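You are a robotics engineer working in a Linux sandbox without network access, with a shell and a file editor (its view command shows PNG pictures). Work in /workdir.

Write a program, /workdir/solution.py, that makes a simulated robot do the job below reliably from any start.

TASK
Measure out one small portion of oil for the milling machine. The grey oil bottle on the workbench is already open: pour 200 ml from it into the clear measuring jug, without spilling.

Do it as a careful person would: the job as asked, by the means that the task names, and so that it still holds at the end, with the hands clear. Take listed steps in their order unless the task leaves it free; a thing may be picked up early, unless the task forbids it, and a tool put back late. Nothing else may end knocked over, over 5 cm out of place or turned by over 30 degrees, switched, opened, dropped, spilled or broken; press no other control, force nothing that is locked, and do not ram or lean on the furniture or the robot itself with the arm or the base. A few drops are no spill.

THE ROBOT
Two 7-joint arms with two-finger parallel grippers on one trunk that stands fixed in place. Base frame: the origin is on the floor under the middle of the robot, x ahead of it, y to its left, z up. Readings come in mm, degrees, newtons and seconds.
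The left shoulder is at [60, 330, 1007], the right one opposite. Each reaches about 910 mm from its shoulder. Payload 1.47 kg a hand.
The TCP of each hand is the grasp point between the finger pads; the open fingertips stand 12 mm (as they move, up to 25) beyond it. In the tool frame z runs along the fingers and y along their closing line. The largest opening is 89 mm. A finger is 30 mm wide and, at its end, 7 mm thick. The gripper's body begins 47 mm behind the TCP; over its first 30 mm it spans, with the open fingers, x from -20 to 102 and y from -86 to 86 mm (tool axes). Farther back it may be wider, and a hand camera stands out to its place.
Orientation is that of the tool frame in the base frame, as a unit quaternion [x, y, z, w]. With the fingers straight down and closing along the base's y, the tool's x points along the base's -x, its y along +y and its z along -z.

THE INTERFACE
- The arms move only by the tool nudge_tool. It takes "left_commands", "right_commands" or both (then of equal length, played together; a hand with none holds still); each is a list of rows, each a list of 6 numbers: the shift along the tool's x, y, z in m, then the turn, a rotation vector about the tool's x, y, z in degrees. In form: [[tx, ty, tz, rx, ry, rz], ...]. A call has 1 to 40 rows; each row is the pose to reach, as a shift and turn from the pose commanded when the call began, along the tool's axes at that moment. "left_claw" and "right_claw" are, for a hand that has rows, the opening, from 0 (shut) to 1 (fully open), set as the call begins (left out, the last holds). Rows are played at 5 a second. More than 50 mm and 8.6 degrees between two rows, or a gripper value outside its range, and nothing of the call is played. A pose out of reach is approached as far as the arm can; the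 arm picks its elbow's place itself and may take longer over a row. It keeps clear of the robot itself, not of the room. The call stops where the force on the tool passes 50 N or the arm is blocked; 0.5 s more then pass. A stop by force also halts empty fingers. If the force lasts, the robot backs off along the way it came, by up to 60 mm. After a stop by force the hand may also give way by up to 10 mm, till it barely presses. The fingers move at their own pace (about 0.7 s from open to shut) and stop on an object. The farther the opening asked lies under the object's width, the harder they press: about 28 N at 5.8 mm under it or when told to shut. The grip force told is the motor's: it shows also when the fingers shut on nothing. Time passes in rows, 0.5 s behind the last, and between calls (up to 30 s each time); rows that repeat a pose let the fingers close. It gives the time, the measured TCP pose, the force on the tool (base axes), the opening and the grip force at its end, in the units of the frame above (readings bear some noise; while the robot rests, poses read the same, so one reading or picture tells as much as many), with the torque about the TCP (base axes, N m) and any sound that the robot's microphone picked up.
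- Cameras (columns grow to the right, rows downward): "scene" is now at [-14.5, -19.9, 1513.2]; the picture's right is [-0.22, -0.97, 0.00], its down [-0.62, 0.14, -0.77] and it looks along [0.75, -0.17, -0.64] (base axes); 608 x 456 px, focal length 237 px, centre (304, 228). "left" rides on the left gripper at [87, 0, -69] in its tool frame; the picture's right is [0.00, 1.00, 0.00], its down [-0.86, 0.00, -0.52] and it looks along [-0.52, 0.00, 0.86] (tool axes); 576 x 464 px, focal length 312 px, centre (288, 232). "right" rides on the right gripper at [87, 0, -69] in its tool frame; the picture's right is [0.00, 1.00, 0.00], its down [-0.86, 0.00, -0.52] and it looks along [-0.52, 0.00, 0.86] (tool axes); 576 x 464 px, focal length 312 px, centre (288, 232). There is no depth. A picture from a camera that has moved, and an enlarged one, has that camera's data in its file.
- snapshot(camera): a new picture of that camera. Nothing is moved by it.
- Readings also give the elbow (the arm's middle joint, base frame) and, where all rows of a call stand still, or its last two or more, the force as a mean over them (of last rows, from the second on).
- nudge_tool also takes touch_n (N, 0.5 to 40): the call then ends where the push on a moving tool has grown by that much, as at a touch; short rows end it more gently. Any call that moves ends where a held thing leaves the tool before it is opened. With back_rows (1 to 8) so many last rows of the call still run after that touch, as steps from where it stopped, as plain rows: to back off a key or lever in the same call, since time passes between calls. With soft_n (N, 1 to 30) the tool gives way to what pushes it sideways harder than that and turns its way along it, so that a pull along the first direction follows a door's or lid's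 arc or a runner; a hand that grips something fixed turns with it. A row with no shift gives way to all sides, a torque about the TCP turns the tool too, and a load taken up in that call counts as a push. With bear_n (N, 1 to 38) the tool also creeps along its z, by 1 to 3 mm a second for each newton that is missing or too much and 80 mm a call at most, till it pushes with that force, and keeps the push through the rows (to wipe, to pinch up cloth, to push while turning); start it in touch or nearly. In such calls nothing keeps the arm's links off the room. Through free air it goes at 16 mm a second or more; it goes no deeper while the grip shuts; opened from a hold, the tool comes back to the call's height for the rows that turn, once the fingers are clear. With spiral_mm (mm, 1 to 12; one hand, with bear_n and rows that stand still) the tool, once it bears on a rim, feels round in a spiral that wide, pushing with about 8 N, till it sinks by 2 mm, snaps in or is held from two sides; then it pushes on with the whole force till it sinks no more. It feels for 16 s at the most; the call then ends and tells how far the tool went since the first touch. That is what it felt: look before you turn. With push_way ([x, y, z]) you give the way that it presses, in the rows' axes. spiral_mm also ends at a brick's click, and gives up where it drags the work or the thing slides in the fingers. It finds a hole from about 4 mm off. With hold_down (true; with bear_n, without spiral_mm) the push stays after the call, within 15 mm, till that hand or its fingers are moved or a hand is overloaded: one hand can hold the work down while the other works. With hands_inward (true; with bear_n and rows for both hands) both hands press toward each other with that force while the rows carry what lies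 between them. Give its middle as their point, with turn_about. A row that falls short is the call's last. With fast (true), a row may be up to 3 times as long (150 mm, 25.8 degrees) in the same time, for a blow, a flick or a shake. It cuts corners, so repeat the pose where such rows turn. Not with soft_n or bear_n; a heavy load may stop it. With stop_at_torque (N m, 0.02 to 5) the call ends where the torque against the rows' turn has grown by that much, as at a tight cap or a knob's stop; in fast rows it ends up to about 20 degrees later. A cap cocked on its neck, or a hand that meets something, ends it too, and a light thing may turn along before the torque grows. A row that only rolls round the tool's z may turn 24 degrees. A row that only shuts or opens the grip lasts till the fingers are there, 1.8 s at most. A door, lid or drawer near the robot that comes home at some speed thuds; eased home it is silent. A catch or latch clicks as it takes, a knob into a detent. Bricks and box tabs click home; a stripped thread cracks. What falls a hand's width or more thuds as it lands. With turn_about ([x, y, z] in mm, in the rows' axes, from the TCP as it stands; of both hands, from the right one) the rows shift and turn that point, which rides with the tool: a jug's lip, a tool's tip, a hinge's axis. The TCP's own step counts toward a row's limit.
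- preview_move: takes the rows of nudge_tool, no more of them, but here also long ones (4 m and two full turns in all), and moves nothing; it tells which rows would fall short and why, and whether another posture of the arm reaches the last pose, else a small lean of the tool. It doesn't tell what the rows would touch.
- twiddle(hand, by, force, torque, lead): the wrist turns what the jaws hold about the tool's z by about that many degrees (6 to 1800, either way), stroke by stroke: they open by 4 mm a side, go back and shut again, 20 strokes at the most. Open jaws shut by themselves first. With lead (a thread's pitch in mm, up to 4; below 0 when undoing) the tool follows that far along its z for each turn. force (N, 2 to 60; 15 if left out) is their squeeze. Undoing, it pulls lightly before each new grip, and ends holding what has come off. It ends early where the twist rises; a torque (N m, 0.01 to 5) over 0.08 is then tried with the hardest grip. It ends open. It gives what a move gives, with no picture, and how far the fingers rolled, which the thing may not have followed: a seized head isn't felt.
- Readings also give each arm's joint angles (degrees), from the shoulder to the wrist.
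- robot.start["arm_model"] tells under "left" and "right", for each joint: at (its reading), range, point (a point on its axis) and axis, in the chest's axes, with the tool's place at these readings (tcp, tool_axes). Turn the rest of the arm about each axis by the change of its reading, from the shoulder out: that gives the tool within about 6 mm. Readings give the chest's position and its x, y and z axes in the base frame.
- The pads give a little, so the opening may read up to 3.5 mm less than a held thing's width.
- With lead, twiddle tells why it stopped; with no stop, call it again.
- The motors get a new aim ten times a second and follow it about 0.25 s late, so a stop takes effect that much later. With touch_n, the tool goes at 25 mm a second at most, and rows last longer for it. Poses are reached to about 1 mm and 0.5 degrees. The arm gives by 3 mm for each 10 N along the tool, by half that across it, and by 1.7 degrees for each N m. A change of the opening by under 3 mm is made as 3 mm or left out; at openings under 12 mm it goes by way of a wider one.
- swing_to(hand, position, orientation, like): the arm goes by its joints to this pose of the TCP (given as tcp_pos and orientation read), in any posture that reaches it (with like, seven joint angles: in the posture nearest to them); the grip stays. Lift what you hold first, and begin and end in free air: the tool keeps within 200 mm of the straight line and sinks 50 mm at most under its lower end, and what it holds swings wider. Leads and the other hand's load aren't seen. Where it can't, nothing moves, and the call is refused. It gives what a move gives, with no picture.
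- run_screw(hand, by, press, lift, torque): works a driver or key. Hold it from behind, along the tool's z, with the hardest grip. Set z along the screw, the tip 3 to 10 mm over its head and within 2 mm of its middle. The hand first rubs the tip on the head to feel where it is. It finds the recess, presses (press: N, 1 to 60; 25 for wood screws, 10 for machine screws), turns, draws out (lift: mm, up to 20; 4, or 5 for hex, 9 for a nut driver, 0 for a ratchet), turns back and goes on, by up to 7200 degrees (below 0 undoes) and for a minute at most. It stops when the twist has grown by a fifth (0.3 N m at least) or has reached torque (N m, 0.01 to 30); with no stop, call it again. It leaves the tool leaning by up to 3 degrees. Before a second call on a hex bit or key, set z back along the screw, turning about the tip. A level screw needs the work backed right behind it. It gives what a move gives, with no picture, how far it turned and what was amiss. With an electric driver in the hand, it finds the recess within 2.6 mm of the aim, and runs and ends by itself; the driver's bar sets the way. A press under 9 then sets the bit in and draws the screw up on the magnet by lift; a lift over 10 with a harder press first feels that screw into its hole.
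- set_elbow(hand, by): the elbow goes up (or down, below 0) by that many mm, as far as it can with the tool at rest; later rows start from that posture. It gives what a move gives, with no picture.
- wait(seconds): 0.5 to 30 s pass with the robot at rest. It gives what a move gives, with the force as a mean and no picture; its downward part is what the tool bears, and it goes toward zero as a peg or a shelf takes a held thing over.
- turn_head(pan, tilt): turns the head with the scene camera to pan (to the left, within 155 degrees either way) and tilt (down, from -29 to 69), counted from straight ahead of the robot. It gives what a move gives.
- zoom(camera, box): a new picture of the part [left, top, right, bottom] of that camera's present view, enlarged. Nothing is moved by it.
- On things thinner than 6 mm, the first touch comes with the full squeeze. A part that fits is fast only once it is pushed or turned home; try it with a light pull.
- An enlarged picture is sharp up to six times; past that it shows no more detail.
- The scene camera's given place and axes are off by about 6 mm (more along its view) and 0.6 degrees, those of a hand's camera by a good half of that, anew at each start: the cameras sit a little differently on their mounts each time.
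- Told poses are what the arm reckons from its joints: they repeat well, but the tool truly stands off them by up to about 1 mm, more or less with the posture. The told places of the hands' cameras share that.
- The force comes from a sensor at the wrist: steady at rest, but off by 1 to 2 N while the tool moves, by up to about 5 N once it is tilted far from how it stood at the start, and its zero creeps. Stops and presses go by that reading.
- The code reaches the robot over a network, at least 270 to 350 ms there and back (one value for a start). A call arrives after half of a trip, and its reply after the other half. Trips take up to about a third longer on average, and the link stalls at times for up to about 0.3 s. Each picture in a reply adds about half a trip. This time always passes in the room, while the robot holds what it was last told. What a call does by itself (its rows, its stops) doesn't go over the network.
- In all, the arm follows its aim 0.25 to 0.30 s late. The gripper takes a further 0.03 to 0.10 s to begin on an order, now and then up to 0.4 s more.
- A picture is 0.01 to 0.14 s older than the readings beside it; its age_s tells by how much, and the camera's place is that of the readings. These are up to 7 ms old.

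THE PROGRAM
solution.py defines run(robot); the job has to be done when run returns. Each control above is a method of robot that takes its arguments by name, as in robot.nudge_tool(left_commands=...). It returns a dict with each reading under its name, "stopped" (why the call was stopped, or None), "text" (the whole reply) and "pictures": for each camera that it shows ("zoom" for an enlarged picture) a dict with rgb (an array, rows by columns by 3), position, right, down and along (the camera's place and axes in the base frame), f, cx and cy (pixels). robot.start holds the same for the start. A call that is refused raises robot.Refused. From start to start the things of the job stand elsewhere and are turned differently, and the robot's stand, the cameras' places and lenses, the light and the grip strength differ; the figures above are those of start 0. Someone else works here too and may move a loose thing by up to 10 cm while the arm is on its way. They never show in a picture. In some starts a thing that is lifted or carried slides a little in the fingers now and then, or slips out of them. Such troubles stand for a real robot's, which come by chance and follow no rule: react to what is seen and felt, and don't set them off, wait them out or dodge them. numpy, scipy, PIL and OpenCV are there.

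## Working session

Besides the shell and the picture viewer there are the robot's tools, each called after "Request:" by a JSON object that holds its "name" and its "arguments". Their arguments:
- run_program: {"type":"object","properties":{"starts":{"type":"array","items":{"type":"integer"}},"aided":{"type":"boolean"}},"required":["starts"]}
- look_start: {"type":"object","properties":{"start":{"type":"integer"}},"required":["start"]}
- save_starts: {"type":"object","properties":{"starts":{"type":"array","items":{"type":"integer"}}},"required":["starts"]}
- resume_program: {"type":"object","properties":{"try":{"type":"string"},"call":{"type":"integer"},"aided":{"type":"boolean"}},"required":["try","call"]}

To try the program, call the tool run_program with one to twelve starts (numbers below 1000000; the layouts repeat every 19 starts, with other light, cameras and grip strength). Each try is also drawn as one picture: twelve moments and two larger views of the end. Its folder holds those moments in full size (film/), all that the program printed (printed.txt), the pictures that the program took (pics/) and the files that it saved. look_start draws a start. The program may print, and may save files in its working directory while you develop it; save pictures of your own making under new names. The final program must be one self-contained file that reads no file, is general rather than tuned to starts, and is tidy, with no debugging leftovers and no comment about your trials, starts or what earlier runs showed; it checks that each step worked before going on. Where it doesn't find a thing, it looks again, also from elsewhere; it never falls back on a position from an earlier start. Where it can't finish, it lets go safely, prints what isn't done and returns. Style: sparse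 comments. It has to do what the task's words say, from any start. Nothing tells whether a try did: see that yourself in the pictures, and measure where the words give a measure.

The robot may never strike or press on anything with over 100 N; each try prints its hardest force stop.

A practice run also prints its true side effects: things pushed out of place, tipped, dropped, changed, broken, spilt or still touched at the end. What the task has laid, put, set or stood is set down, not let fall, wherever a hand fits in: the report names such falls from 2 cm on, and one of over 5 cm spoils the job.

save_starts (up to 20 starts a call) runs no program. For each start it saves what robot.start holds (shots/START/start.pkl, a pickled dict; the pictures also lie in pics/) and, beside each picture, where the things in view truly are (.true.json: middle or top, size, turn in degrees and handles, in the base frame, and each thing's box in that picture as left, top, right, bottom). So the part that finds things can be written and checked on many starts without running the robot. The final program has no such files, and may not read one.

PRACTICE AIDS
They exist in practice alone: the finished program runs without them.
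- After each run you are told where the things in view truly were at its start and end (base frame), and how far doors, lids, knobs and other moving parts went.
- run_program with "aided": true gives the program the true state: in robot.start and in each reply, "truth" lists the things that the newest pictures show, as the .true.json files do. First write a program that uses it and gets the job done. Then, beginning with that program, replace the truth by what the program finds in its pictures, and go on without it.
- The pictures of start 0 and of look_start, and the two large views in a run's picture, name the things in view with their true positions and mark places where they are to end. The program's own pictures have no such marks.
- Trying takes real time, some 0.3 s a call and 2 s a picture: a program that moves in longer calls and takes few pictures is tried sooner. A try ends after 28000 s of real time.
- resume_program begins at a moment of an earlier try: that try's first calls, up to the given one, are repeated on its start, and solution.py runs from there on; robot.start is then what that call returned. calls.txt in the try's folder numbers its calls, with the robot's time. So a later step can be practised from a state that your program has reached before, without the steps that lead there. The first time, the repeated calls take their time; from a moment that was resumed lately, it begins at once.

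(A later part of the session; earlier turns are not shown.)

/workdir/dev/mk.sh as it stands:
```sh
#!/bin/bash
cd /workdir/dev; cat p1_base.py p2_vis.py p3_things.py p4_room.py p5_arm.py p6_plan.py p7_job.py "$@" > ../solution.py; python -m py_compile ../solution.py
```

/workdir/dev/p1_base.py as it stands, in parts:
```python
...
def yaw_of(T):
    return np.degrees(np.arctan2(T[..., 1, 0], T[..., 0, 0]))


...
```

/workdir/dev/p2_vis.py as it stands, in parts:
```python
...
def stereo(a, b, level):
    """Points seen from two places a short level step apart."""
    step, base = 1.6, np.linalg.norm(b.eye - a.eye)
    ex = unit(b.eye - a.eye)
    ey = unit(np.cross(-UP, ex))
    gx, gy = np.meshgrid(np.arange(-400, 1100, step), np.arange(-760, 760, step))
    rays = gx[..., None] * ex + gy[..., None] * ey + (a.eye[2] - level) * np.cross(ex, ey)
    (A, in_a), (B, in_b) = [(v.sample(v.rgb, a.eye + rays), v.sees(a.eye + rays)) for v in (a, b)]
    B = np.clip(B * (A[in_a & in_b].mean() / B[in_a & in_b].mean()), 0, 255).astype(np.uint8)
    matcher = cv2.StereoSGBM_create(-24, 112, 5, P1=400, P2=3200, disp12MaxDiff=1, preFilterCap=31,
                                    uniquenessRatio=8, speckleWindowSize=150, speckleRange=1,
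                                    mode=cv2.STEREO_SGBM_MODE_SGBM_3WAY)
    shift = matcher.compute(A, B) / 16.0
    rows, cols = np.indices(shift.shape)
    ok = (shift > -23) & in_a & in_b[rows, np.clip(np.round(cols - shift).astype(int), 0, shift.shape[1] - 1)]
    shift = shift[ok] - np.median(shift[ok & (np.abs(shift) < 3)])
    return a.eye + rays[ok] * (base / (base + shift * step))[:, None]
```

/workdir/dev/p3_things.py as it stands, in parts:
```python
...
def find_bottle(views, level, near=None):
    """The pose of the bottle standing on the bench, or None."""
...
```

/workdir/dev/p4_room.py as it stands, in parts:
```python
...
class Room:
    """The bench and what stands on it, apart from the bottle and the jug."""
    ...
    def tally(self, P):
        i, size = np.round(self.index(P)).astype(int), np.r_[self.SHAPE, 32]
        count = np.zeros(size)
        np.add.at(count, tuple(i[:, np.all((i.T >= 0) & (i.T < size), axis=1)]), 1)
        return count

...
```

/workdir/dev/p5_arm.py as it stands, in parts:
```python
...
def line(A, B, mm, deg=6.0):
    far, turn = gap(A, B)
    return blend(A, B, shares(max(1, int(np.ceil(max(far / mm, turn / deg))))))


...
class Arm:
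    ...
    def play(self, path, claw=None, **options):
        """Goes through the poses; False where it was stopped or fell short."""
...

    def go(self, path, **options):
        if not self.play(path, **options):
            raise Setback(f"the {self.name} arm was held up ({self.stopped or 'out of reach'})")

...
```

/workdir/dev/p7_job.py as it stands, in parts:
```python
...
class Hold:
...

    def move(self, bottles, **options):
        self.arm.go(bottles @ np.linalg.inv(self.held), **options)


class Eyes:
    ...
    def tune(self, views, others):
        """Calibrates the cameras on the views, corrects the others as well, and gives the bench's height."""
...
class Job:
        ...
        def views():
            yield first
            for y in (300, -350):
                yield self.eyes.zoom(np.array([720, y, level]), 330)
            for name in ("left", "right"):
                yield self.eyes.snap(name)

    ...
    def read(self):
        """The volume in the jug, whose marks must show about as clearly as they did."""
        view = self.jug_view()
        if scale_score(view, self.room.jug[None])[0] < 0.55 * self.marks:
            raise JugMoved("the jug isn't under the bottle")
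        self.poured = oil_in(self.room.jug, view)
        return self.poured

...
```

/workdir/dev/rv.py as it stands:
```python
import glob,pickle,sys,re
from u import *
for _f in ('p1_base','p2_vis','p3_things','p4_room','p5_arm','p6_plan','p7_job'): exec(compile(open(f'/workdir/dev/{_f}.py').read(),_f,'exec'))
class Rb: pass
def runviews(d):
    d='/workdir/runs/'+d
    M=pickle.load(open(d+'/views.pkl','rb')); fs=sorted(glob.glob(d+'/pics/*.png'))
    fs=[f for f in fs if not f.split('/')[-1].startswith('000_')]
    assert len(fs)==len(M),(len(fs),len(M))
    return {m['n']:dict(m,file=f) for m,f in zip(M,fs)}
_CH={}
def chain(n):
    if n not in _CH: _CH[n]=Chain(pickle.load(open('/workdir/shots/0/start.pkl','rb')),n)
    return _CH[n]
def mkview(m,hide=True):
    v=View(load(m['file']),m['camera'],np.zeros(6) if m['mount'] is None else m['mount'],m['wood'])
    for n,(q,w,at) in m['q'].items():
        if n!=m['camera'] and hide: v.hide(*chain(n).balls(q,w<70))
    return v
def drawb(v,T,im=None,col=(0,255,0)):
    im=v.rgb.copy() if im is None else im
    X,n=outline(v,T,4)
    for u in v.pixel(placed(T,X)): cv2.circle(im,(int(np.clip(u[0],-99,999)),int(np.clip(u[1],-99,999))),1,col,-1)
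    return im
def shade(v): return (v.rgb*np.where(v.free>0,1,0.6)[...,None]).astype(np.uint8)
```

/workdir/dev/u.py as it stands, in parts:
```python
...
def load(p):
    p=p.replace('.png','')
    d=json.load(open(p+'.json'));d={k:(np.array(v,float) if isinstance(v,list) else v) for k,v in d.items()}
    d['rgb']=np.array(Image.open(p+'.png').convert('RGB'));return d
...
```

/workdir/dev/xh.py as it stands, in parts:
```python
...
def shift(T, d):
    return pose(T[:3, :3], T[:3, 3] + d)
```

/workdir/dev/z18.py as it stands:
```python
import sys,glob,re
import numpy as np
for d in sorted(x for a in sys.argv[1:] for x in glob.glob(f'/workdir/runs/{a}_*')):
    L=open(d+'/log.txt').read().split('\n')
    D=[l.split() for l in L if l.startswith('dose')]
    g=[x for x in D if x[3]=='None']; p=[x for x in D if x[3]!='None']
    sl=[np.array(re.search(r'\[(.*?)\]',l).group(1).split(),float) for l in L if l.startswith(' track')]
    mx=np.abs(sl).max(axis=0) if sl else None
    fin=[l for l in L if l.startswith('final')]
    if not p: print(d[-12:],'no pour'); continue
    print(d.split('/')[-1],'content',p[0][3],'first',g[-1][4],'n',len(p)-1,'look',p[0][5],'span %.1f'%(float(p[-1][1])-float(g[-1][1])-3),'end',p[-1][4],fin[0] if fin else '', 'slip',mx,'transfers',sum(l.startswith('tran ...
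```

View /tmp/a.png

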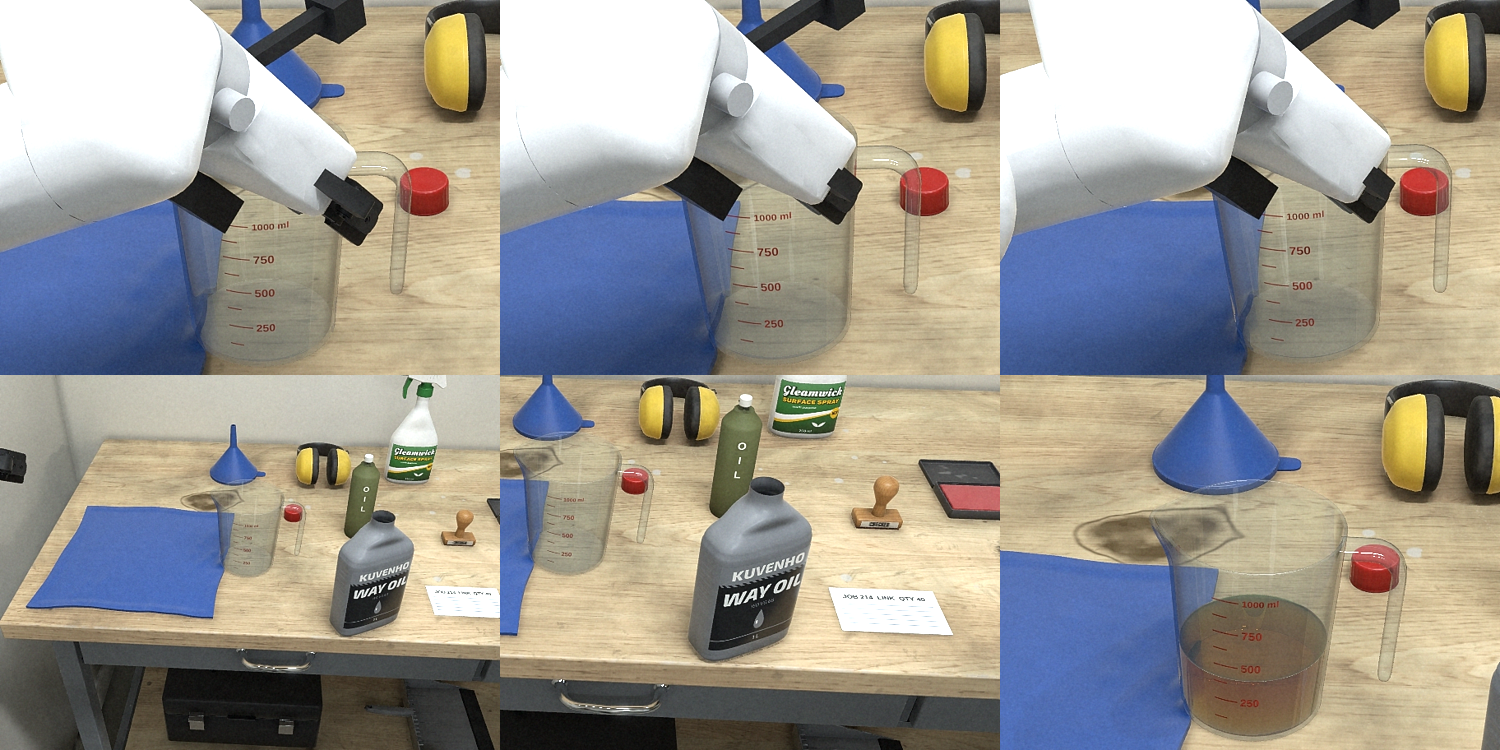

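```bash
cd /workdir/dev; head -12 ../runs/042_start75/log.txt | cut -c1-150; cat > z19.py <<'E'
from rv import *
V=runviews('042_start75'); ns=sorted(V); print(ns[:14])
import json
first=[n for n in ns if n<=19]
vs={n:mkview(V[n]) for n in first}
hands=[[vs[n] for n in first[2*k:2*k+2]] for k in range(4)]
head,middle=vs[first[8]],vs[first[9]]
class E: pass
e=Eyes(None,None); views=[middle,*hands[0],*hands[2]]
level=e.tune(views,[head,*hands[1],*hands[3]]); print(level)
b=find_bottle(views,level); print(b[:3,3],yaw_of(b))
clouds=[stereo(a,c,level) for n,f in ((0,1),(3,2)) for a,c in zip(hands[n],hands[f])]
jug=V[ns[-1]]['jug']
r=Room(clouds,views+[head],level,b,jug); print(r.front,r.left)
from PIL import Image
Image.fromarray(np.hstack([cv2.resize(drawb(v,b),(400,310)) for v in views[:3]])).save('/tmp/a.png')
print([ (len(P),round(float(np.median(P[:,2])),1)) for P in clouds])
top=r.tally(np.concatenate(clouds))[...,0]>10; print(top.sum(axis=1)[28:50])
E
python z19.py; grep -h ^survey ../runs/03[79]_start75/log.txt ../runs/04[12]_start75/log.txt
```

```text
   TRUTH way oil bottle ([641.0, 25.0, 991.0], -82.0, 0)
   TRUTH measuring jug ([798.0, 104.0, 954.0], -91.0, 2)
  #1 swing_to right 0 3.2 [ 479.9 -400.6 1249.7] [ 11 -45 -19 132   4  38 -21] F [-0.1  0.1 -0.5] M [0.0, -0.06, -0.02] 88.8  
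  #2 swing_to left 0 7.1 [ 479.9  320.1 1249.7] [ 12 -45  -9 134   0  36  -9] F [-0.2  0.   0.1] M [0.02, 0.0, 0.01] 88.8  
 fit_jug 19 [798.8 121.4 883.9 y0.7 t2.0] 0.89
setback no bottle is seen on the bench
 fit_jug 36 [800.0 120.8 882.3 y0.3 t1.8] 0.89
survey 3.85 880.21 600.0 500.0 [642.0 25.5 880.2 y98.1 t0.0] [800.0 120.8 882.3 y0.3 t1.8]
pouring_hold True 0.22
  #37 swing_to left 0 54.6 [ 623.4  158.2 1109.5] [ -24   53   32   61 -117  -76   73] F [ 0.5 -0.3  0.3] M [0.06, 0.02, -0.07] 88.8  
 fit_bottle 38 [642.0 25.5 880.2 y98.1 t0.0] -> [640.3 25.5 880.2 y97.8 t0.0] 0.91
  #40 nudge_tool left 4 57.6 [621.7 158.1 980.2] [ -24   63   29   69 -116  -74   55] F [ 0.  -0.2  0.1] M [0.01, 0.01, 0.0] 88.8  
[4, 5, 7, 8, 10, 11, 13, 14, 17, 18, 19, 21, 22, 24]
880.2448035347714
[642.1  25.4 880.2] 98.30492622374952
790.0 500.0
[(278707, 890.3), (233932, 888.4), (280290, 884.9), (262682, 891.5)]
[ 0  0  0  0  0  2 21 94 57 26 23 22 15 12 22 23 17 20 25 34 38 43]
survey 4.08 880.23 590.0 500.0 [641.9 25.5 880.2 y98.4 t0.0] [797.6 121.1 884.4 y0.8 t1.9]
survey 4.93 880.11 600.0 500.0 [642.2 25.6 880.1 y98.4 t0.0] [799.2 121.8 883.3 y0.7 t2.0]
survey 4.8 880.2 590.0 500.0 [641.8 25.4 880.2 y98.5 t0.0] [799.2 121.7 883.0 y0.9 t2.0]
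survey 3.85 880.21 600.0 500.0 [642.0 25.5 880.2 y98.1 t0.0] [800.0 120.8 882.3 y0.3 t1.8]
```

```bash
cd /workdir/dev; cat > z20.py <<'E'
import sys,os
from rv import *
def survey_data(d):
    c=f'/tmp/sv_{d}.pkl'
    if os.path.exists(c): return pickle.load(open(c,'rb'))
    V=runviews(d); ns=sorted(V); first=ns[:10]
    vs={n:mkview(V[n]) for n in first}
    hands=[[vs[n] for n in first[2*k:2*k+2]] for k in range(4)]
    head,middle=vs[first[8]],vs[first[9]]
    e=Eyes(None,None); views=[middle,*hands[0],*hands[2]]
    level=e.tune(views,[head,*hands[1],*hands[3]])
    clouds=[stereo(a,c,level).astype(np.float32) for n,f in ((0,1),(3,2)) for a,c in zip(hands[n],hands[f])]
    return level,clouds,views,head,V[ns[-1]]
if __name__=='__main__':
  for d in sys.argv[1:]:
    level,clouds,views,head,m=survey_data(d)
    print(d,round(level,1))
    for P in clouds:
        Q=P[(np.abs(P[:,2]-level)<30)&(np.abs(P[:,1])<400)]
        print('  ',[round(float(np.median(Q[(Q[:,0]>x)&(Q[:,0]<x+50),2])-level),1) if ((Q[:,0]>x)&(Q[:,0]<x+50)).sum()>200 else None for x in range(600,1200,75)])
E
python z20.py 042_start75 041_start75 038_start78 037_start66
```

```text
042_start75 880.2
   [10.7, 11.5, 8.4, 7.7, 8.4, 8.9, 10.5, 11.7]
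   [8.8, 11.0, 10.8, 9.2, 7.6, 6.2, 6.9, 7.3]
   [6.3, 7.3, 5.8, 3.6, 2.5, 1.0, 1.3, 1.1]
   [11.0, 12.0, 8.8, 8.9, 9.7, 10.6, 12.1, 12.9]
041_start75 880.2
   [11.4, 12.3, 9.8, 8.4, 9.2, 9.7, 11.1, 12.2]
   [9.4, 11.4, 11.1, 9.8, 7.8, 6.7, 7.6, 8.3]
   [0.4, 0.7, 0.8, 1.0, 1.2, 0.8, 0.3, -0.2]
   [2.6, 3.8, 4.1, 4.5, 4.0, 0.2, -0.4, -0.4]
038_start78 879.2
   [7.2, 3.7, 3.5, 3.9, 3.4, 6.5, 5.3, 5.6]
   [3.7, 3.8, 4.8, 5.8, 1.8, 4.1, 2.0, 1.4]
   [-0.2, -0.3, -0.4, -0.5, -0.7, -0.7, -0.9, -1.0]
   [-0.2, -0.3, 0.2, 0.2, -0.6, -0.1, -0.8, -0.3]
037_start66 879.9
   [-3.2, -3.5, -1.6, -1.1, -0.6, 3.3, 3.0, 3.5]
   [0.2, -0.3, 0.4, 1.2, 0.7, 1.5, 1.6, 2.3]
   [5.2, 5.8, 5.7, 6.1, 1.9, 1.4, 0.1, 0.5]
   [1.8, 2.3, 2.7, 3.4, 2.6, 3.1, 1.6, -0.6]
```

```bash
cd /workdir/dev; python - <<'E'
def sub(f,a,b):
    s=open(f).read(); assert s.count(a)==1,(f,a,s.count(a)); open(f,'w').write(s.replace(a,b))
sub('p2_vis.py','''    shift = shift[ok] - np.median(shift[ok & (np.abs(shift) < 3)])
    return a.eye + rays[ok] * (base / (base + shift * step))[:, None]''','''    rays, shift = rays[ok], shift[ok]
    off_bench = shift - base / step * (rays[:, 2] / (level - a.eye[2]) - 1)
    shift -= np.median(off_bench[np.abs(off_bench) < 3])
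    return a.eye + rays * (base / (base + shift * step))[:, None]''')
E
python z20.py 042_start75 038_start78 037_start66
cat > z21.py <<'E'
from z20 import *
from PIL import Image
ims=[]
for d in sorted(x.split('/')[-1] for a in sys.argv[1:] for x in glob.glob(f'/workdir/runs/{a}')):
    level,clouds,views,head,m=survey_data(d)
    old,b=pickle.load(open(sorted(glob.glob(f'/workdir/runs/{d}/room*.pkl'))[0],'rb'))
    r=Room(clouds,views+[head],level,b,old['jug'])
    top=ndimage.binary_opening(r.tally(np.concatenate(clouds))[...,0]>10,np.ones((3,3)))
    k=int((r.front-250)/10)
    print(d[4:],r.front,old['front'],round(old['jug'][0,3]-r.front),r.left,old['left'],top.sum(axis=1)[k-1:k+4],(r.height>0).sum(),(old['height']>0).sum())
    h=lambda H: np.clip(H*12+(H>0)*60,0,255).astype(np.uint8)
    ims.append(cv2.resize(np.dstack([h(r.height),h(old['height']),((r.bare>0)*90).astype(np.uint8)])[::-1,::-1][:85],None,fx=2,fy=2,interpolation=0))
while len(ims)%5: ims.append(ims[0]*0)
Image.fromarray(np.vstack([np.hstack(ims[i:i+5]) for i in range(0,len(ims),5)])).save('/tmp/a.png')
E
python z21.py '042_start75' '037_*' '038_start7[789]' '038_start8[0123]'
```

```text
042_start75 880.2
   [1.4, 2.2, -0.9, -1.9, -1.1, -0.8, 0.6, 2.0]
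   [1.1, 3.3, 3.2, 0.8, -0.1, -1.7, -1.1, -0.5]
   [3.2, 4.2, 2.8, 0.4, -0.7, -2.1, -2.0, -2.1]
   [0.0, 1.3, -1.9, -2.1, -1.4, -0.5, 0.9, 1.7]
038_start78 879.2
   [1.3, -2.3, -2.5, -2.0, -2.7, 0.3, -0.7, -0.5]
   [0.4, 0.5, 1.5, 2.5, -1.3, 1.4, -1.3, -1.8]
   [0.4, 0.3, 0.2, 0.1, -0.1, -0.2, -0.3, -0.4]
   [0.0, -0.1, 0.5, 0.4, -0.4, 0.2, -0.6, -0.0]
037_start66 879.9
   [-2.2, -2.4, -0.5, -0.0, 0.4, 4.3, 4.1, 4.5]
   [-0.7, -1.2, -0.5, 0.3, -0.2, 0.6, 0.7, 1.4]
   [1.1, 1.6, 1.5, 2.0, -2.4, -2.5, -4.1, -3.7]
   [-0.4, 0.0, 0.5, 1.1, 0.3, 0.9, -0.6, -2.5]
start65 550.0 550.0 196 500.0 500.0 [  6  95 105 111 112] 1073 1074
start66 500.0 500.0 196 600.0 600.0 [ 0 66 86 88 84] 1462 1507
start67 510.0 510.0 192 590.0 590.0 [ 0 83 93 93 91] 1382 1607
start68 550.0 550.0 196 540.0 540.0 [  0  85  92 102 104] 1071 1083
start69 500.0 500.0 196 490.0 490.0 [ 4 48 85 87 86] 1430 1471
start70 590.0 600.0 205 490.0 490.0 [  3  38 113 120 121] 1039 1196
start71 590.0 590.0 207 540.0 540.0 [  0  45 119 121 122] 1144 1119
start72 600.0 600.0 194 500.0 500.0 [  0  95 117 117 115] 1076 1193
start73 550.0 550.0 198 540.0 540.0 [  0  88 105 108 115] 1087 1130
start74 460.0 460.0 190 490.0 490.0 [17 47 69 81 89] 1610 1789
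start75 590.0 590.0 208 500.0 500.0 [  0  36  89 114 115] 1004 1121
start76 600.0 590.0 192 440.0 440.0 [  0 107 108 108 109] 1084 1150
start77 510.0 510.0 188 490.0 490.0 [13 81 88 88 88] 1401 1392
start78 500.0 500.0 198 490.0 490.0 [ 0 44 91 93 93] 1463 1553
start79 600.0 600.0 197 650.0 650.0 [ 20 113 131 131 133] 1126 1217
start80 550.0 540.0 194 490.0 490.0 [ 22 100 109 112 115] 1093 1118
start81 550.0 550.0 199 640.0 640.0 [  0  78 105 116 118] 1354 1516
start82 600.0 590.0 200 590.0 590.0 [ 14  73 122 124 126] 1156 1247
start83 450.0 450.0 195 590.0 590.0 [ 3 26 53 73 80] 1593 1675
start75 590.0 600.0 210 500.0 500.0 [  0  29  85 110 110] 1049 1053
```

View /tmp/a.png

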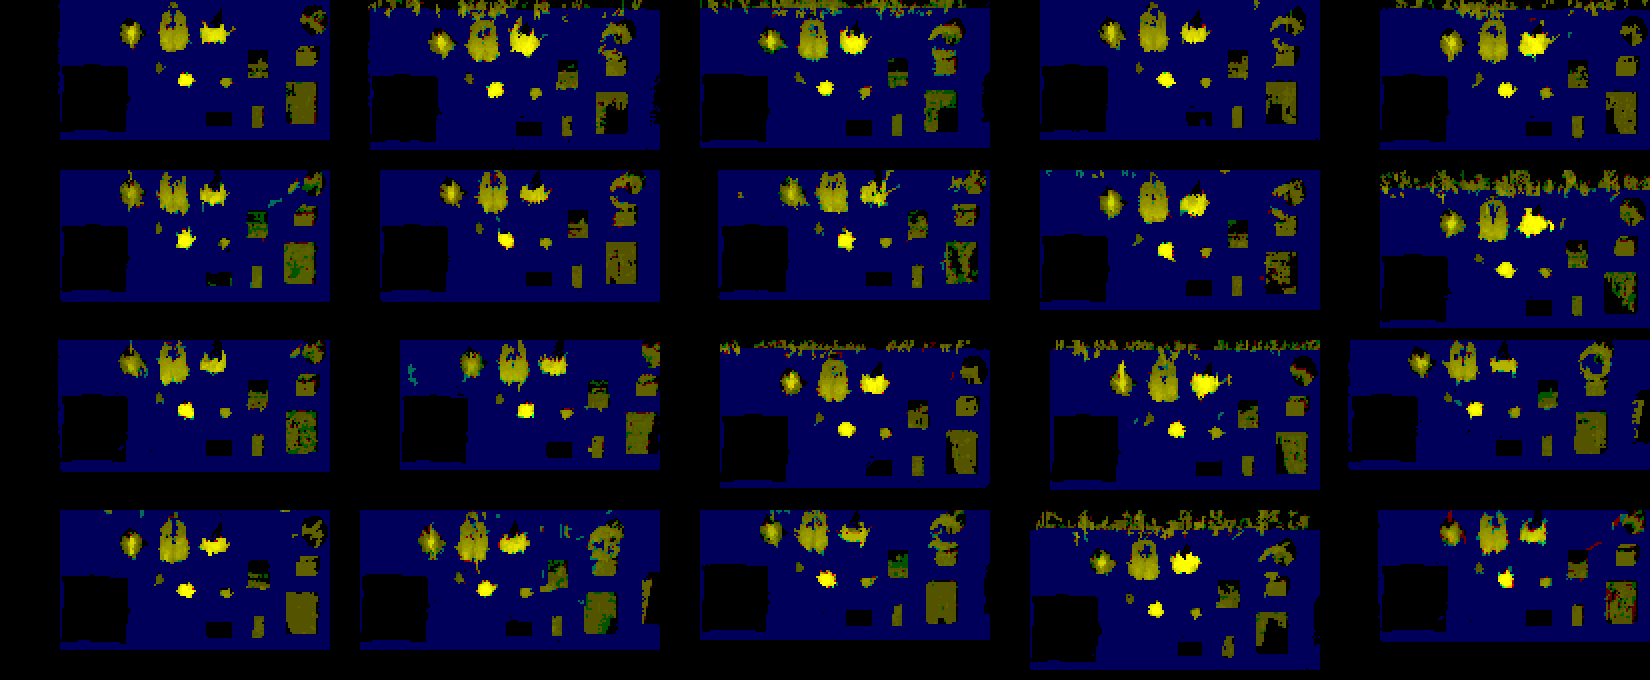

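```bash
cd /workdir/dev; ./mk.sh hooks.py; grep -c "_twice\|_OFF\|RimGrasp\|FAULT" ../solution.py; grep -n "lip = rim" ../solution.py; mkdir -p old/v043; cp p?_*.py old/v043/
```

```text
0
752:        lip = rim - 20 * way + np.interp(tilt, [45, 55, 65, 75, 88], [157, 128, 96, 66, 38]) * UP
```

Request:
{"name": "run_program", "arguments": {"starts": [89,90,91,92,93,94,95,96,97,98,99,100], "aided": false}}

```text
start 89: the program ran to its end; ended at 243 s after 192 calls; force stops 0; side effects: none; picture: runs/043_start89/film.png
truly, at the start (base frame, mm): way oil bottle middle [783.0, -311.0, 991.0], turned 97.0 degrees; measuring jug middle [798.0, 104.0, 954.0], turned -91.0 degrees
truly, at the end (base frame, mm): way oil bottle middle [786.0, -313.0, 991.0], turned 95.0 degrees; measuring jug middle [798.0, 105.0, 953.0], turned -90.0 degrees; deburring stone middle [710.0, -490.0, 892.0], turned 0.0 degrees; job card middle [700.0, -300.0, 881.0], turned -90.0 degrees
truly, parts that move: spray button slides from 0 (shut) to 4 (open) mm: -0 at the start, -0 to -0 on the way, -0 at the end; spray bottle trigger turns from 0 (shut) to 20 (open) degrees: -0 at the start, -0 to -0 on the way, -0 at the end; left workbench drawer slides from 0 (shut) to 465 (open) mm: 0 at the start, 0 to 0 on the way, 0 at the end
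Done: about 195 ml of oil are in the jug.

start 90: the program ran to its end; ended at 259 s after 192 calls; force stops 0; side effects: none; picture: runs/043_start90/film.png
truly, at the start (base frame, mm): way oil bottle middle [739.0, -17.0, 991.0], turned 47.0 degrees; measuring jug middle [798.0, 154.0, 954.0], turned -91.0 degrees
truly, at the end (base frame, mm): way oil bottle middle [740.0, -16.0, 991.0], turned 47.0 degrees; measuring jug middle [798.0, 155.0, 953.0], turned -90.0 degrees; deburring stone middle [710.0, -440.0, 892.0], turned 0.0 degrees
truly, parts that move: spray button slides from 0 (shut) to 4 (open) mm: -0 at the start, -0 to -0 on the way, -0 at the end; left workbench drawer slides from 0 (shut) to 465 (open) mm: 0 at the start, 0 to 0 on the way, 0 at the end; spray bottle trigger turns from 0 (shut) to 20 (open) degrees: -0 at the start, -0 to -0 on the way, -0 at the end
Done: about 198 ml of oil are in the jug.

start 91: the program ran to its end; ended at 142 s after 116 calls; force stops 0; side effects: none; picture: runs/043_start91/film.png
truly, at the start (base frame, mm): way oil bottle middle [657.0, 17.0, 991.0], turned -53.0 degrees; measuring jug middle [798.0, 104.0, 954.0], turned -91.0 degrees
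truly, at the end (base frame, mm): way oil bottle middle [657.0, 16.0, 991.0], turned -53.0 degrees; measuring jug middle [798.0, 105.0, 953.0], turned -90.0 degrees; deburring stone middle [710.0, -490.0, 892.0], turned 0.0 degrees; job card middle [700.0, -300.0, 881.0], turned -90.0 degrees
truly, parts that move: spray button slides from 0 (shut) to 4 (open) mm: -0 at the start, -0 to -0 on the way, -0 at the end; left workbench drawer slides from 0 (shut) to 465 (open) mm: 0 at the start, 0 to 0 on the way, 0 at the end
Done: about 199 ml of oil are in the jug.

start 92: the program ran to its end; ended at 379 s after 288 calls; force stops 0; side effects: none; picture: runs/043_start92/film.png
truly, at the start (base frame, mm): way oil bottle middle [721.0, -121.0, 991.0], turned 108.0 degrees; measuring jug middle [748.0, 154.0, 954.0], turned -91.0 degrees
truly, at the end (base frame, mm): way oil bottle middle [723.0, -120.0, 991.0], turned 105.0 degrees; measuring jug middle [748.0, 155.0, 953.0], turned -90.0 degrees; deburring stone middle [660.0, -440.0, 892.0], turned 0.0 degrees; job card middle [650.0, -250.0, 881.0], turned -90.0 degrees
truly, parts that move: spray button slides from 0 (shut) to 4 (open) mm: -0 at the start, -0 to -0 on the way, -0 at the end; left workbench drawer slides from 0 (shut) to 465 (open) mm: 0 at the start, 0 to 0 on the way, 0 at the end; spray bottle trigger turns from 0 (shut) to 20 (open) degrees: -0 at the start, -0 to -0 on the way, -0 at the end
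Setback: row 1 steps farther than a row can; nothing moved.
Setback: the bottle has slipped in the fingers.
Setback: the bottle has slipped in the fingers.
Done: about 200 ml of oil are in the jug.

start 93: the program ran to its end; ended at 233 s after 182 calls; force stops 0; side effects: none; picture: runs/043_start93/film.png
truly, at the start (base frame, mm): way oil bottle middle [634.0, -118.0, 991.0], turned -66.0 degrees; measuring jug middle [648.0, 104.0, 954.0], turned -91.0 degrees
truly, at the end (base frame, mm): way oil bottle middle [635.0, -118.0, 991.0], turned -66.0 degrees; measuring jug middle [648.0, 105.0, 953.0], turned -90.0 degrees; deburring stone middle [560.0, -490.0, 892.0], turned 0.0 degrees; job card middle [550.0, -300.0, 881.0], turned -90.0 degrees; microfibre cloth middle [650.0, 319.0, 883.0], its own corners [[486.0, 488.0, 884.0], [484.0, 165.0, 883.0], [804.0, 155.0, 883.0], [809.0, 479.0, 883.0]], 100% lying open; rubber stamp middle [730.0, -330.0, 919.0], turned -90.0 degrees; spray button middle [750.0, -130.0, 1051.0], slid to -0.0 (shut 0.0, open 4.0)
truly, parts that move: spray button slides from 0 (shut) to 4 (open) mm: -0 at the start, -0 to -0 on the way, -0 at the end; spray bottle trigger turns from 0 (shut) to 20 (open) degrees: -0 at the start, -0 to -0 on the way, -0 at the end; left workbench drawer slides from 0 (shut) to 465 (open) mm: 0 at the start, 0 to 0 on the way, 0 at the end
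Done: about 204 ml of oil are in the jug.

start 94: the program ran to its end; ended at 141 s after 106 calls; force stops 0; side effects: none; picture: runs/043_start94/film.png
truly, at the start (base frame, mm): way oil bottle middle [641.0, 25.0, 991.0], turned -82.0 degrees; measuring jug middle [798.0, 104.0, 954.0], turned -91.0 degrees
truly, at the end (base frame, mm): way oil bottle middle [641.0, 23.0, 991.0], turned -82.0 degrees; measuring jug middle [798.0, 105.0, 953.0], turned -90.0 degrees; deburring stone middle [710.0, -490.0, 892.0], turned 0.0 degrees; job card middle [700.0, -300.0, 881.0], turned -90.0 degrees
truly, parts that move: spray button slides from 0 (shut) to 4 (open) mm: -0 at the start, -0 to -0 on the way, -0 at the end; left workbench drawer slides from 0 (shut) to 465 (open) mm: 0 at the start, 0 to 0 on the way, 0 at the end
Done: about 197 ml of oil are in the jug.

start 95: the program ran to its end; ended at 140 s after 112 calls; force stops 0; side effects: none; picture: runs/043_start95/film.png
truly, at the start (base frame, mm): way oil bottle middle [645.0, -163.0, 991.0], turned -64.0 degrees; measuring jug middle [798.0, 54.0, 954.0], turned -91.0 degrees
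truly, at the end (base frame, mm): way oil bottle middle [645.0, -166.0, 991.0], turned -64.0 degrees; measuring jug middle [798.0, 55.0, 953.0], turned -90.0 degrees; job card middle [700.0, -350.0, 881.0], turned -90.0 degrees; deburring stone middle [710.0, -540.0, 892.0], turned 0.0 degrees
truly, parts that move: spray button slides from 0 (shut) to 4 (open) mm: -0 at the start, -0 to -0 on the way, -0 at the end; left workbench drawer slides from 0 (shut) to 465 (open) mm: 0 at the start, 0 to 0 on the way, 0 at the end
Done: about 199 ml of oil are in the jug.

start 96: the program ran to its end; ended at 307 s after 242 calls; force stops 0; side effects: none; picture: runs/043_start96/film.png
truly, at the start (base frame, mm): way oil bottle middle [561.0, -144.0, 991.0], turned -43.0 degrees; measuring jug middle [698.0, 104.0, 954.0], turned -91.0 degrees
truly, at the end (base frame, mm): way oil bottle middle [559.0, -139.0, 991.0], turned -44.0 degrees; measuring jug middle [698.0, 105.0, 953.0], turned -90.0 degrees; deburring stone middle [610.0, -490.0, 892.0], turned 0.0 degrees; job card middle [600.0, -300.0, 881.0], turned -90.0 degrees; microfibre cloth middle [700.0, 319.0, 883.0], its own corners [[536.0, 488.0, 884.0], [534.0, 165.0, 883.0], [854.0, 155.0, 883.0], [859.0, 479.0, 883.0]], 100% lying open
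truly, parts that move: spray button slides from 0 (shut) to 4 (open) mm: -0 at the start, -0 to -0 on the way, -0 at the end; left workbench drawer slides from 0 (shut) to 465 (open) mm: 0 at the start, 0 to 0 on the way, 0 at the end
Setback: the bottle has slipped in the fingers.
Setback: the bottle didn't come up.
Setback: the bottle has slipped in the fingers.
Done: about 199 ml of oil are in the jug.

start 97: the program ran to its end; ended at 322 s after 238 calls; force stops 0; side effects: none; picture: runs/043_start97/film.png
truly, at the start (base frame, mm): way oil bottle middle [838.0, -241.0, 991.0], turned -5.0 degrees; measuring jug middle [698.0, 104.0, 954.0], turned -91.0 degrees; parts scale tare button middle [584.0, -755.0, 899.0], slid to -0.0 (shut 0.0, open 2.0)
truly, at the end (base frame, mm): way oil bottle middle [841.0, -239.0, 991.0], turned -8.0 degrees; measuring jug middle [698.0, 105.0, 953.0], turned -90.0 degrees; deburring stone middle [610.0, -490.0, 892.0], turned 0.0 degrees; job card middle [600.0, -300.0, 881.0], turned -90.0 degrees; microfibre cloth middle [700.0, 319.0, 883.0], its own corners [[536.0, 488.0, 884.0], [534.0, 165.0, 883.0], [854.0, 155.0, 883.0], [859.0, 479.0, 883.0]], 100% lying open
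truly, parts that move: parts scale tare button slides from 0 (shut) to 2 (open) mm: -0 at the start, -0 to -0 on the way, -0 at the end; spray button slides from 0 (shut) to 4 (open) mm: -0 at the start, -0 to -0 on the way, -0 at the end; spray bottle trigger turns from 0 (shut) to 20 (open) degrees: -0 at the start, -0 to -0 on the way, -0 at the end; left workbench drawer slides from 0 (shut) to 465 (open) mm: 0 at the start, 0 to 0 on the way, 0 at the end
Setback: the right arm was held up (stopped in row 7 (right hand): the held thing left the tool; the commanded pose is now the measured one).
Done: about 198 ml of oil are in the jug.

start 98: the program ran to its end; ended at 197 s after 162 calls; force stops 0; side effects: none; picture: runs/043_start98/film.png
truly, at the start (base frame, mm): way oil bottle middle [727.0, 46.0, 991.0], turned 121.0 degrees; measuring jug middle [798.0, 254.0, 954.0], turned -91.0 degrees
truly, at the end (base frame, mm): way oil bottle middle [728.0, 48.0, 991.0], turned 122.0 degrees; measuring jug middle [798.0, 255.0, 953.0], turned -90.0 degrees; deburring stone middle [710.0, -340.0, 892.0], turned 0.0 degrees
truly, parts that move: parts scale tare button slides from 0 (shut) to 2 (open) mm: -0 at the start, -0 to -0 on the way, -0 at the end; spray button slides from 0 (shut) to 4 (open) mm: -0 at the start, -0 to -0 on the way, -0 at the end; left workbench drawer slides from 0 (shut) to 465 (open) mm: 0 at the start, 0 to 0 on the way, 0 at the end
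Setback: the bottle has slipped in the fingers.
Done: about 202 ml of oil are in the jug.

start 99: the program ran to its end; ended at 242 s after 189 calls; force stops 0; side effects: none; picture: runs/043_start99/film.png
truly, at the start (base frame, mm): way oil bottle middle [745.0, -146.0, 991.0], turned -120.0 degrees; measuring jug middle [748.0, 104.0, 954.0], turned -91.0 degrees
truly, at the end (base frame, mm): way oil bottle middle [748.0, -147.0, 991.0], turned -120.0 degrees; measuring jug middle [748.0, 105.0, 953.0], turned -90.0 degrees; deburring stone middle [660.0, -490.0, 892.0], turned 0.0 degrees; job card middle [650.0, -300.0, 881.0], turned -90.0 degrees
truly, parts that move: spray button slides from 0 (shut) to 4 (open) mm: -0 at the start, -0 to -0 on the way, -0 at the end; left workbench drawer slides from 0 (shut) to 465 (open) mm: 0 at the start, 0 to 0 on the way, 0 at the end; spray bottle trigger turns from 0 (shut) to 20 (open) degrees: -0 at the start, -0 to -0 on the way, -0 at the end
Done: about 198 ml of oil are in the jug.

start 100: the program ran to its end; ended at 232 s after 185 calls; force stops 0; side effects: none; picture: runs/043_start100/film.png
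truly, at the start (base frame, mm): way oil bottle middle [654.0, 63.0, 991.0], turned -107.0 degrees; measuring jug middle [748.0, 254.0, 954.0], turned -91.0 degrees
truly, at the end (base frame, mm): way oil bottle middle [654.0, 62.0, 991.0], turned -107.0 degrees; measuring jug middle [748.0, 255.0, 953.0], turned -90.0 degrees; deburring stone middle [660.0, -340.0, 892.0], turned 0.0 degrees; parts scale tare button middle [634.0, -605.0, 899.0], slid to -0.0 (shut 0.0, open 2.0)
truly, parts that move: parts scale tare button slides from 0 (shut) to 2 (open) mm: -0 at the start, -0 to -0 on the way, -0 at the end; spray button slides from 0 (shut) to 4 (open) mm: -0 at the start, -0 to -0 on the way, -0 at the end; left workbench drawer slides from 0 (shut) to 465 (open) mm: 0 at the start, 0 to 0 on the way, 0 at the end
Done: about 197 ml of oil are in the jug.
```

```bash
cd /workdir/runs; n=$(grep -n "FAULT\|^survey" 043_start92/log.txt | sed -n 2p | cut -d: -f1); grep -v "fit_jug\|fit_bottle\|  left\|^dose" 043_start92/log.txt | grep -n "track\|setback\|taken\|landing\|survey\|transfer" | cut -c1-110 | head -48; echo; n=$(grep -n "left the tool" 043_start97/log.txt | head -1 | cut -d: -f1); sed -n "$((n-7)),$((n+1))p" 043_start97/log.txt | cut -c1-150; grep ^survey 043_start97/log.txt
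```

```text
3:survey 4.07 880.52 550.0 550.0 [720.2 -120.7 880.5 y107.8 t0.0] [744.5 170.8 885.4 y0.8 t1.9]
5:transfer right True [655.0 -100.0 880.5 y145.0 t0.0] 1.02
12: track 36 [0. 0. 0.] 0.4 [ 721.  -121.3 1014.2] None
13:taken right neck 270
14:landing [655.0 -100.0 880.5 y145.0 t0.0] asked [655.0 -100.0 880.5 y145.0 t0.0] 0.01
16: track 40 [0. 1. 0.] 0.41 [ 656.  -139.7 1013.9] None
18: track 44 [0. 2. 0.] 0.38 [ 655.9  -98.7 1013.8] None
31: track 70 [-2. -2.  0.] 0.46 [ 653.9  -94.9 1015.3] None
32:taken left side 180
34: track 74 [53. -2. -3.] 0.44 [ 616.    21.3 1076.1] None
35: track 79 [53. -2. -3.] 0.43 [ 616.1   21.5 1076.3] None
36:landing [654.8 -95.9 880.5 y145.2 t0.0] asked [654.8 -95.9 880.5 y145.2 t0.0] 0.02
38: track 82 [53. -3. -3.] 0.45 [ 653.9  -95.1 1013.8] None
43:setback the bottle has slipped in the fingers
46:survey 4.08 880.38 550.0 550.0 [645.8 -91.5 880.4 y144.0 t0.0] [747.5 171.8 882.9 y0.8 t2.0]
54: track 124 [-1.  0.  0.] 0.42 [ 644.6  -90.  1014.7] None
55:taken left side 180
57: track 128 [-2.  0.  0.] 0.42 [ 613.6  -18.6 1020.9] None
59: track 132 [ 3.  1. -2.] 0.52 [ 592.5  153.5 1014.4] None
61: track 137 [ 3.  1. -2.] 0.51 [ 660.5  307.6 1018.7] None
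63: track 141 [ 4.  1. -2.] 0.48 [ 827.2  310.3 1017.9] None
65: track 145 [ 4.  1. -2.] 0.46 [ 798.   255.  1126.1] None
82: track 188 [ 4.  1. -2.] 0.38 [ 797.7  254.6 1126. ] None
84: track 191 [ 4.  1. -2.] 0.42 [ 825.9  309.9 1019.9] None
85:landing [644.2 -90.7 880.4 y143.1 t0.0] asked [644.2 -90.7 880.4 y143.1 t0.0] 0.01
87: track 194 [ 4.  1. -2.] 0.38 [ 669.5  320.9 1019. ] None
89: track 198 [ 7.  3. -4.] 0.39 [ 589.6  179.7 1013. ] None
91: track 203 [ 7.  3. -4.] 0.38 [ 598.2   19.9 1015.3] None
93: track 207 [ 7.  3. -4.] 0.39 [ 644.5  -91.2 1013.3] None
99:transfer right True [721.3 -120.8 880.5 y107.6 t0.0] 0.61
106: track 233 [12.  3. -1.] 0.33 [ 645.7  -92.8 1002. ] None
111:setback the bottle has slipped in the fingers
113:survey 3.78 880.41 550.0 550.0 [645.1 -92.4 880.4 y143.2 t0.0] [746.1 171.2 884.3 y1.2 t1.3]
114:transfer right True [721.3 -120.8 880.5 y107.6 t0.0] 0.6
121: track 274 [0. 0. 0.] 0.36 [ 646.5  -92.6 1013.1] None
122:taken right neck 240
123:landing [721.3 -120.8 880.5 y107.6 t0.0] asked [721.3 -120.8 880.5 y107.6 t0.0] 0.02
125: track 278 [8. 1. 0.] 0.36 [ 722.2 -120.8 1006. ] None

 fit_bottle 30 [844.1 -237.5 878.5 y173.8 t0.0] -> [843.7 -237.5 878.5 y173.8 t0.0] 0.7
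  #33 nudge_tool right 5 45.7 [ 838.7 -240.  1104.3] [  4  39   0  56  17  48 -27] F [0.7 0.4 2.1] M [-0.01, -0.07, -0.02] 34.7  
  #34 nudge_tool right 5 48.3 [ 838.2 -240.2 1126.3] [  4  40   0  50  16  52 -26] F [ 0.1  0.4 -7.2] M [-0.02, -0.06, -0.04] 33.6  
 track 36 [ 2. -1.  0.] 0.37 [ 843.4 -238.  1010.4] None
taken right neck 210
 fit_jug 38 [702.1 123.6 882.9 y0.7 t2.0] 0.91
landing [615.0 -160.0 878.5 y165.0 t0.0] asked [615.0 -160.0 878.5 y165.0 t0.0] 0.01
  #39 nudge_tool right 12 55.4 [ 742.5 -231.  1135.2] [  1  16   4  86  22  42 -37] F [ 0.4  0.7 -0.9] M [-0.02, -0.06, -0.04] 0.0 stopped in row 7 (r
setback the right arm was held up (stopped in row 7 (right hand): the held thing left the tool; the commanded pose is now the measured one)
survey 3.97 878.54 510.0 500.0 [843.6 -238.8 878.5 y173.4 t0.0] [700.9 123.3 884.2 y0.7 t2.0]
survey 4.13 878.66 510.0 500.0 [818.1 -236.4 878.7 y-3.4 t0.0] [702.6 123.2 882.4 y0.5 t1.8]
```

```bash
cd /workdir/dev; python - <<'E'
def sub(f,a,b):
    s=open(f).read(); assert s.count(a)==1,(f,a,s.count(a)); open(f,'w').write(s.replace(a,b))
sub('p7_job.py','''    def move(self, bottles, **options):
        self.arm.go(bottles @ np.linalg.inv(self.held), **options)''','''    def move(self, bottles):
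        path = bottles @ np.linalg.inv(self.held)
        self.arm.go(np.r_[line(self.arm.T, path[0], 35, 8), path[1:]])''')
sub('p5_arm.py','''    def go(self, path, **options):
        if not self.play(path, **options):''','''    def go(self, path):
        if not self.play(path):''')
E
grep -n "\.move(\|\.go(" p?_*.py | cut -c1-140; python z18.py 043 | cut -c5-; ./mk.sh hooks.py
```

```text
p7_job.py:93:        self.arm.go(np.r_[line(self.arm.T, path[0], 35, 8), path[1:]])
p7_job.py:253:            arm.go(line(arm.T, self.bottle @ stage, mm))
p7_job.py:263:        self.hold.move(line(self.bottle, shifted(self.bottle, LIFT * UP), 5))
p7_job.py:288:            hold.move(leg)
p7_job.py:322:        arm.go(line(arm.T, shifted(arm.T, (way[0, 2, 3] - arm.T[2, 3]) * UP), 30))
p7_job.py:335:        self.hold.move(np.array([pouring(*self.spout, t) for t in tilts]) @ self.hold.grasp.facing)
start100 content 607.01 first 10.21 n 8 look 0.44 span 8.4 end 197.12 final 199.45 slip [3. 2. 1.] transfers 2 setbacks 0
start89 content 527.68 first 5.73 n 8 look 0.44 span 8.2 end 194.89 final 195.51 slip [24.  9. 10.] transfers 2 setbacks 0
start90 content 533.63 first 6.15 n 7 look 0.49 span 8.5 end 198.35 final 198.97 slip [6. 7. 5.] transfers 2 setbacks 0
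start91 content 604.54 first 8.75 n 10 look 0.44 span 9.5 end 198.89 final 200.97 slip [11.  3.  6.] transfers 0 setbacks 0
start92 content 518.03 first 10.52 n 9 look 0.5 span 9.8 end 200.35 final 201.64 slip [53.  3.  4.] transfers 3 setbacks 2
start93 content 613.99 first 6.56 n 6 look 0.49 span 7.7 end 203.68 final 206.91 slip [16.  5.  5.] transfers 2 setbacks 0
start94 content 731.89 first 12.4 n 7 look 0.49 span 8.8 end 197.13 final 201.69 slip [1. 1. 0.] transfers 0 setbacks 0
start95 content 751.68 first 16.46 n 10 look 0.44 span 9.2 end 198.8 final 199.43 slip [3. 2. 1.] transfers 0 setbacks 0
start96 content 682.35 first 15.1 n 8 look 0.44 span 8.3 end 199.05 final 204.61 slip [31. 17.  1.] transfers 2 setbacks 3
start97 content 557.65 first 17.08 n 6 look 0.5 span 8.3 end 197.89 final 202.29 slip [14.  7.  2.] transfers 3 setbacks 1
start98 content 598.04 first 15.0 n 11 look 0.44 span 9.5 end 202.26 final 205.74 slip [17.  1.  1.] transfers 0 setbacks 1
start99 content 482.73 first 5.1 n 6 look 0.44 span 7.7 end 198.4 final 199.62 slip [15.  7. 10.] transfers 2 setbacks 0
```

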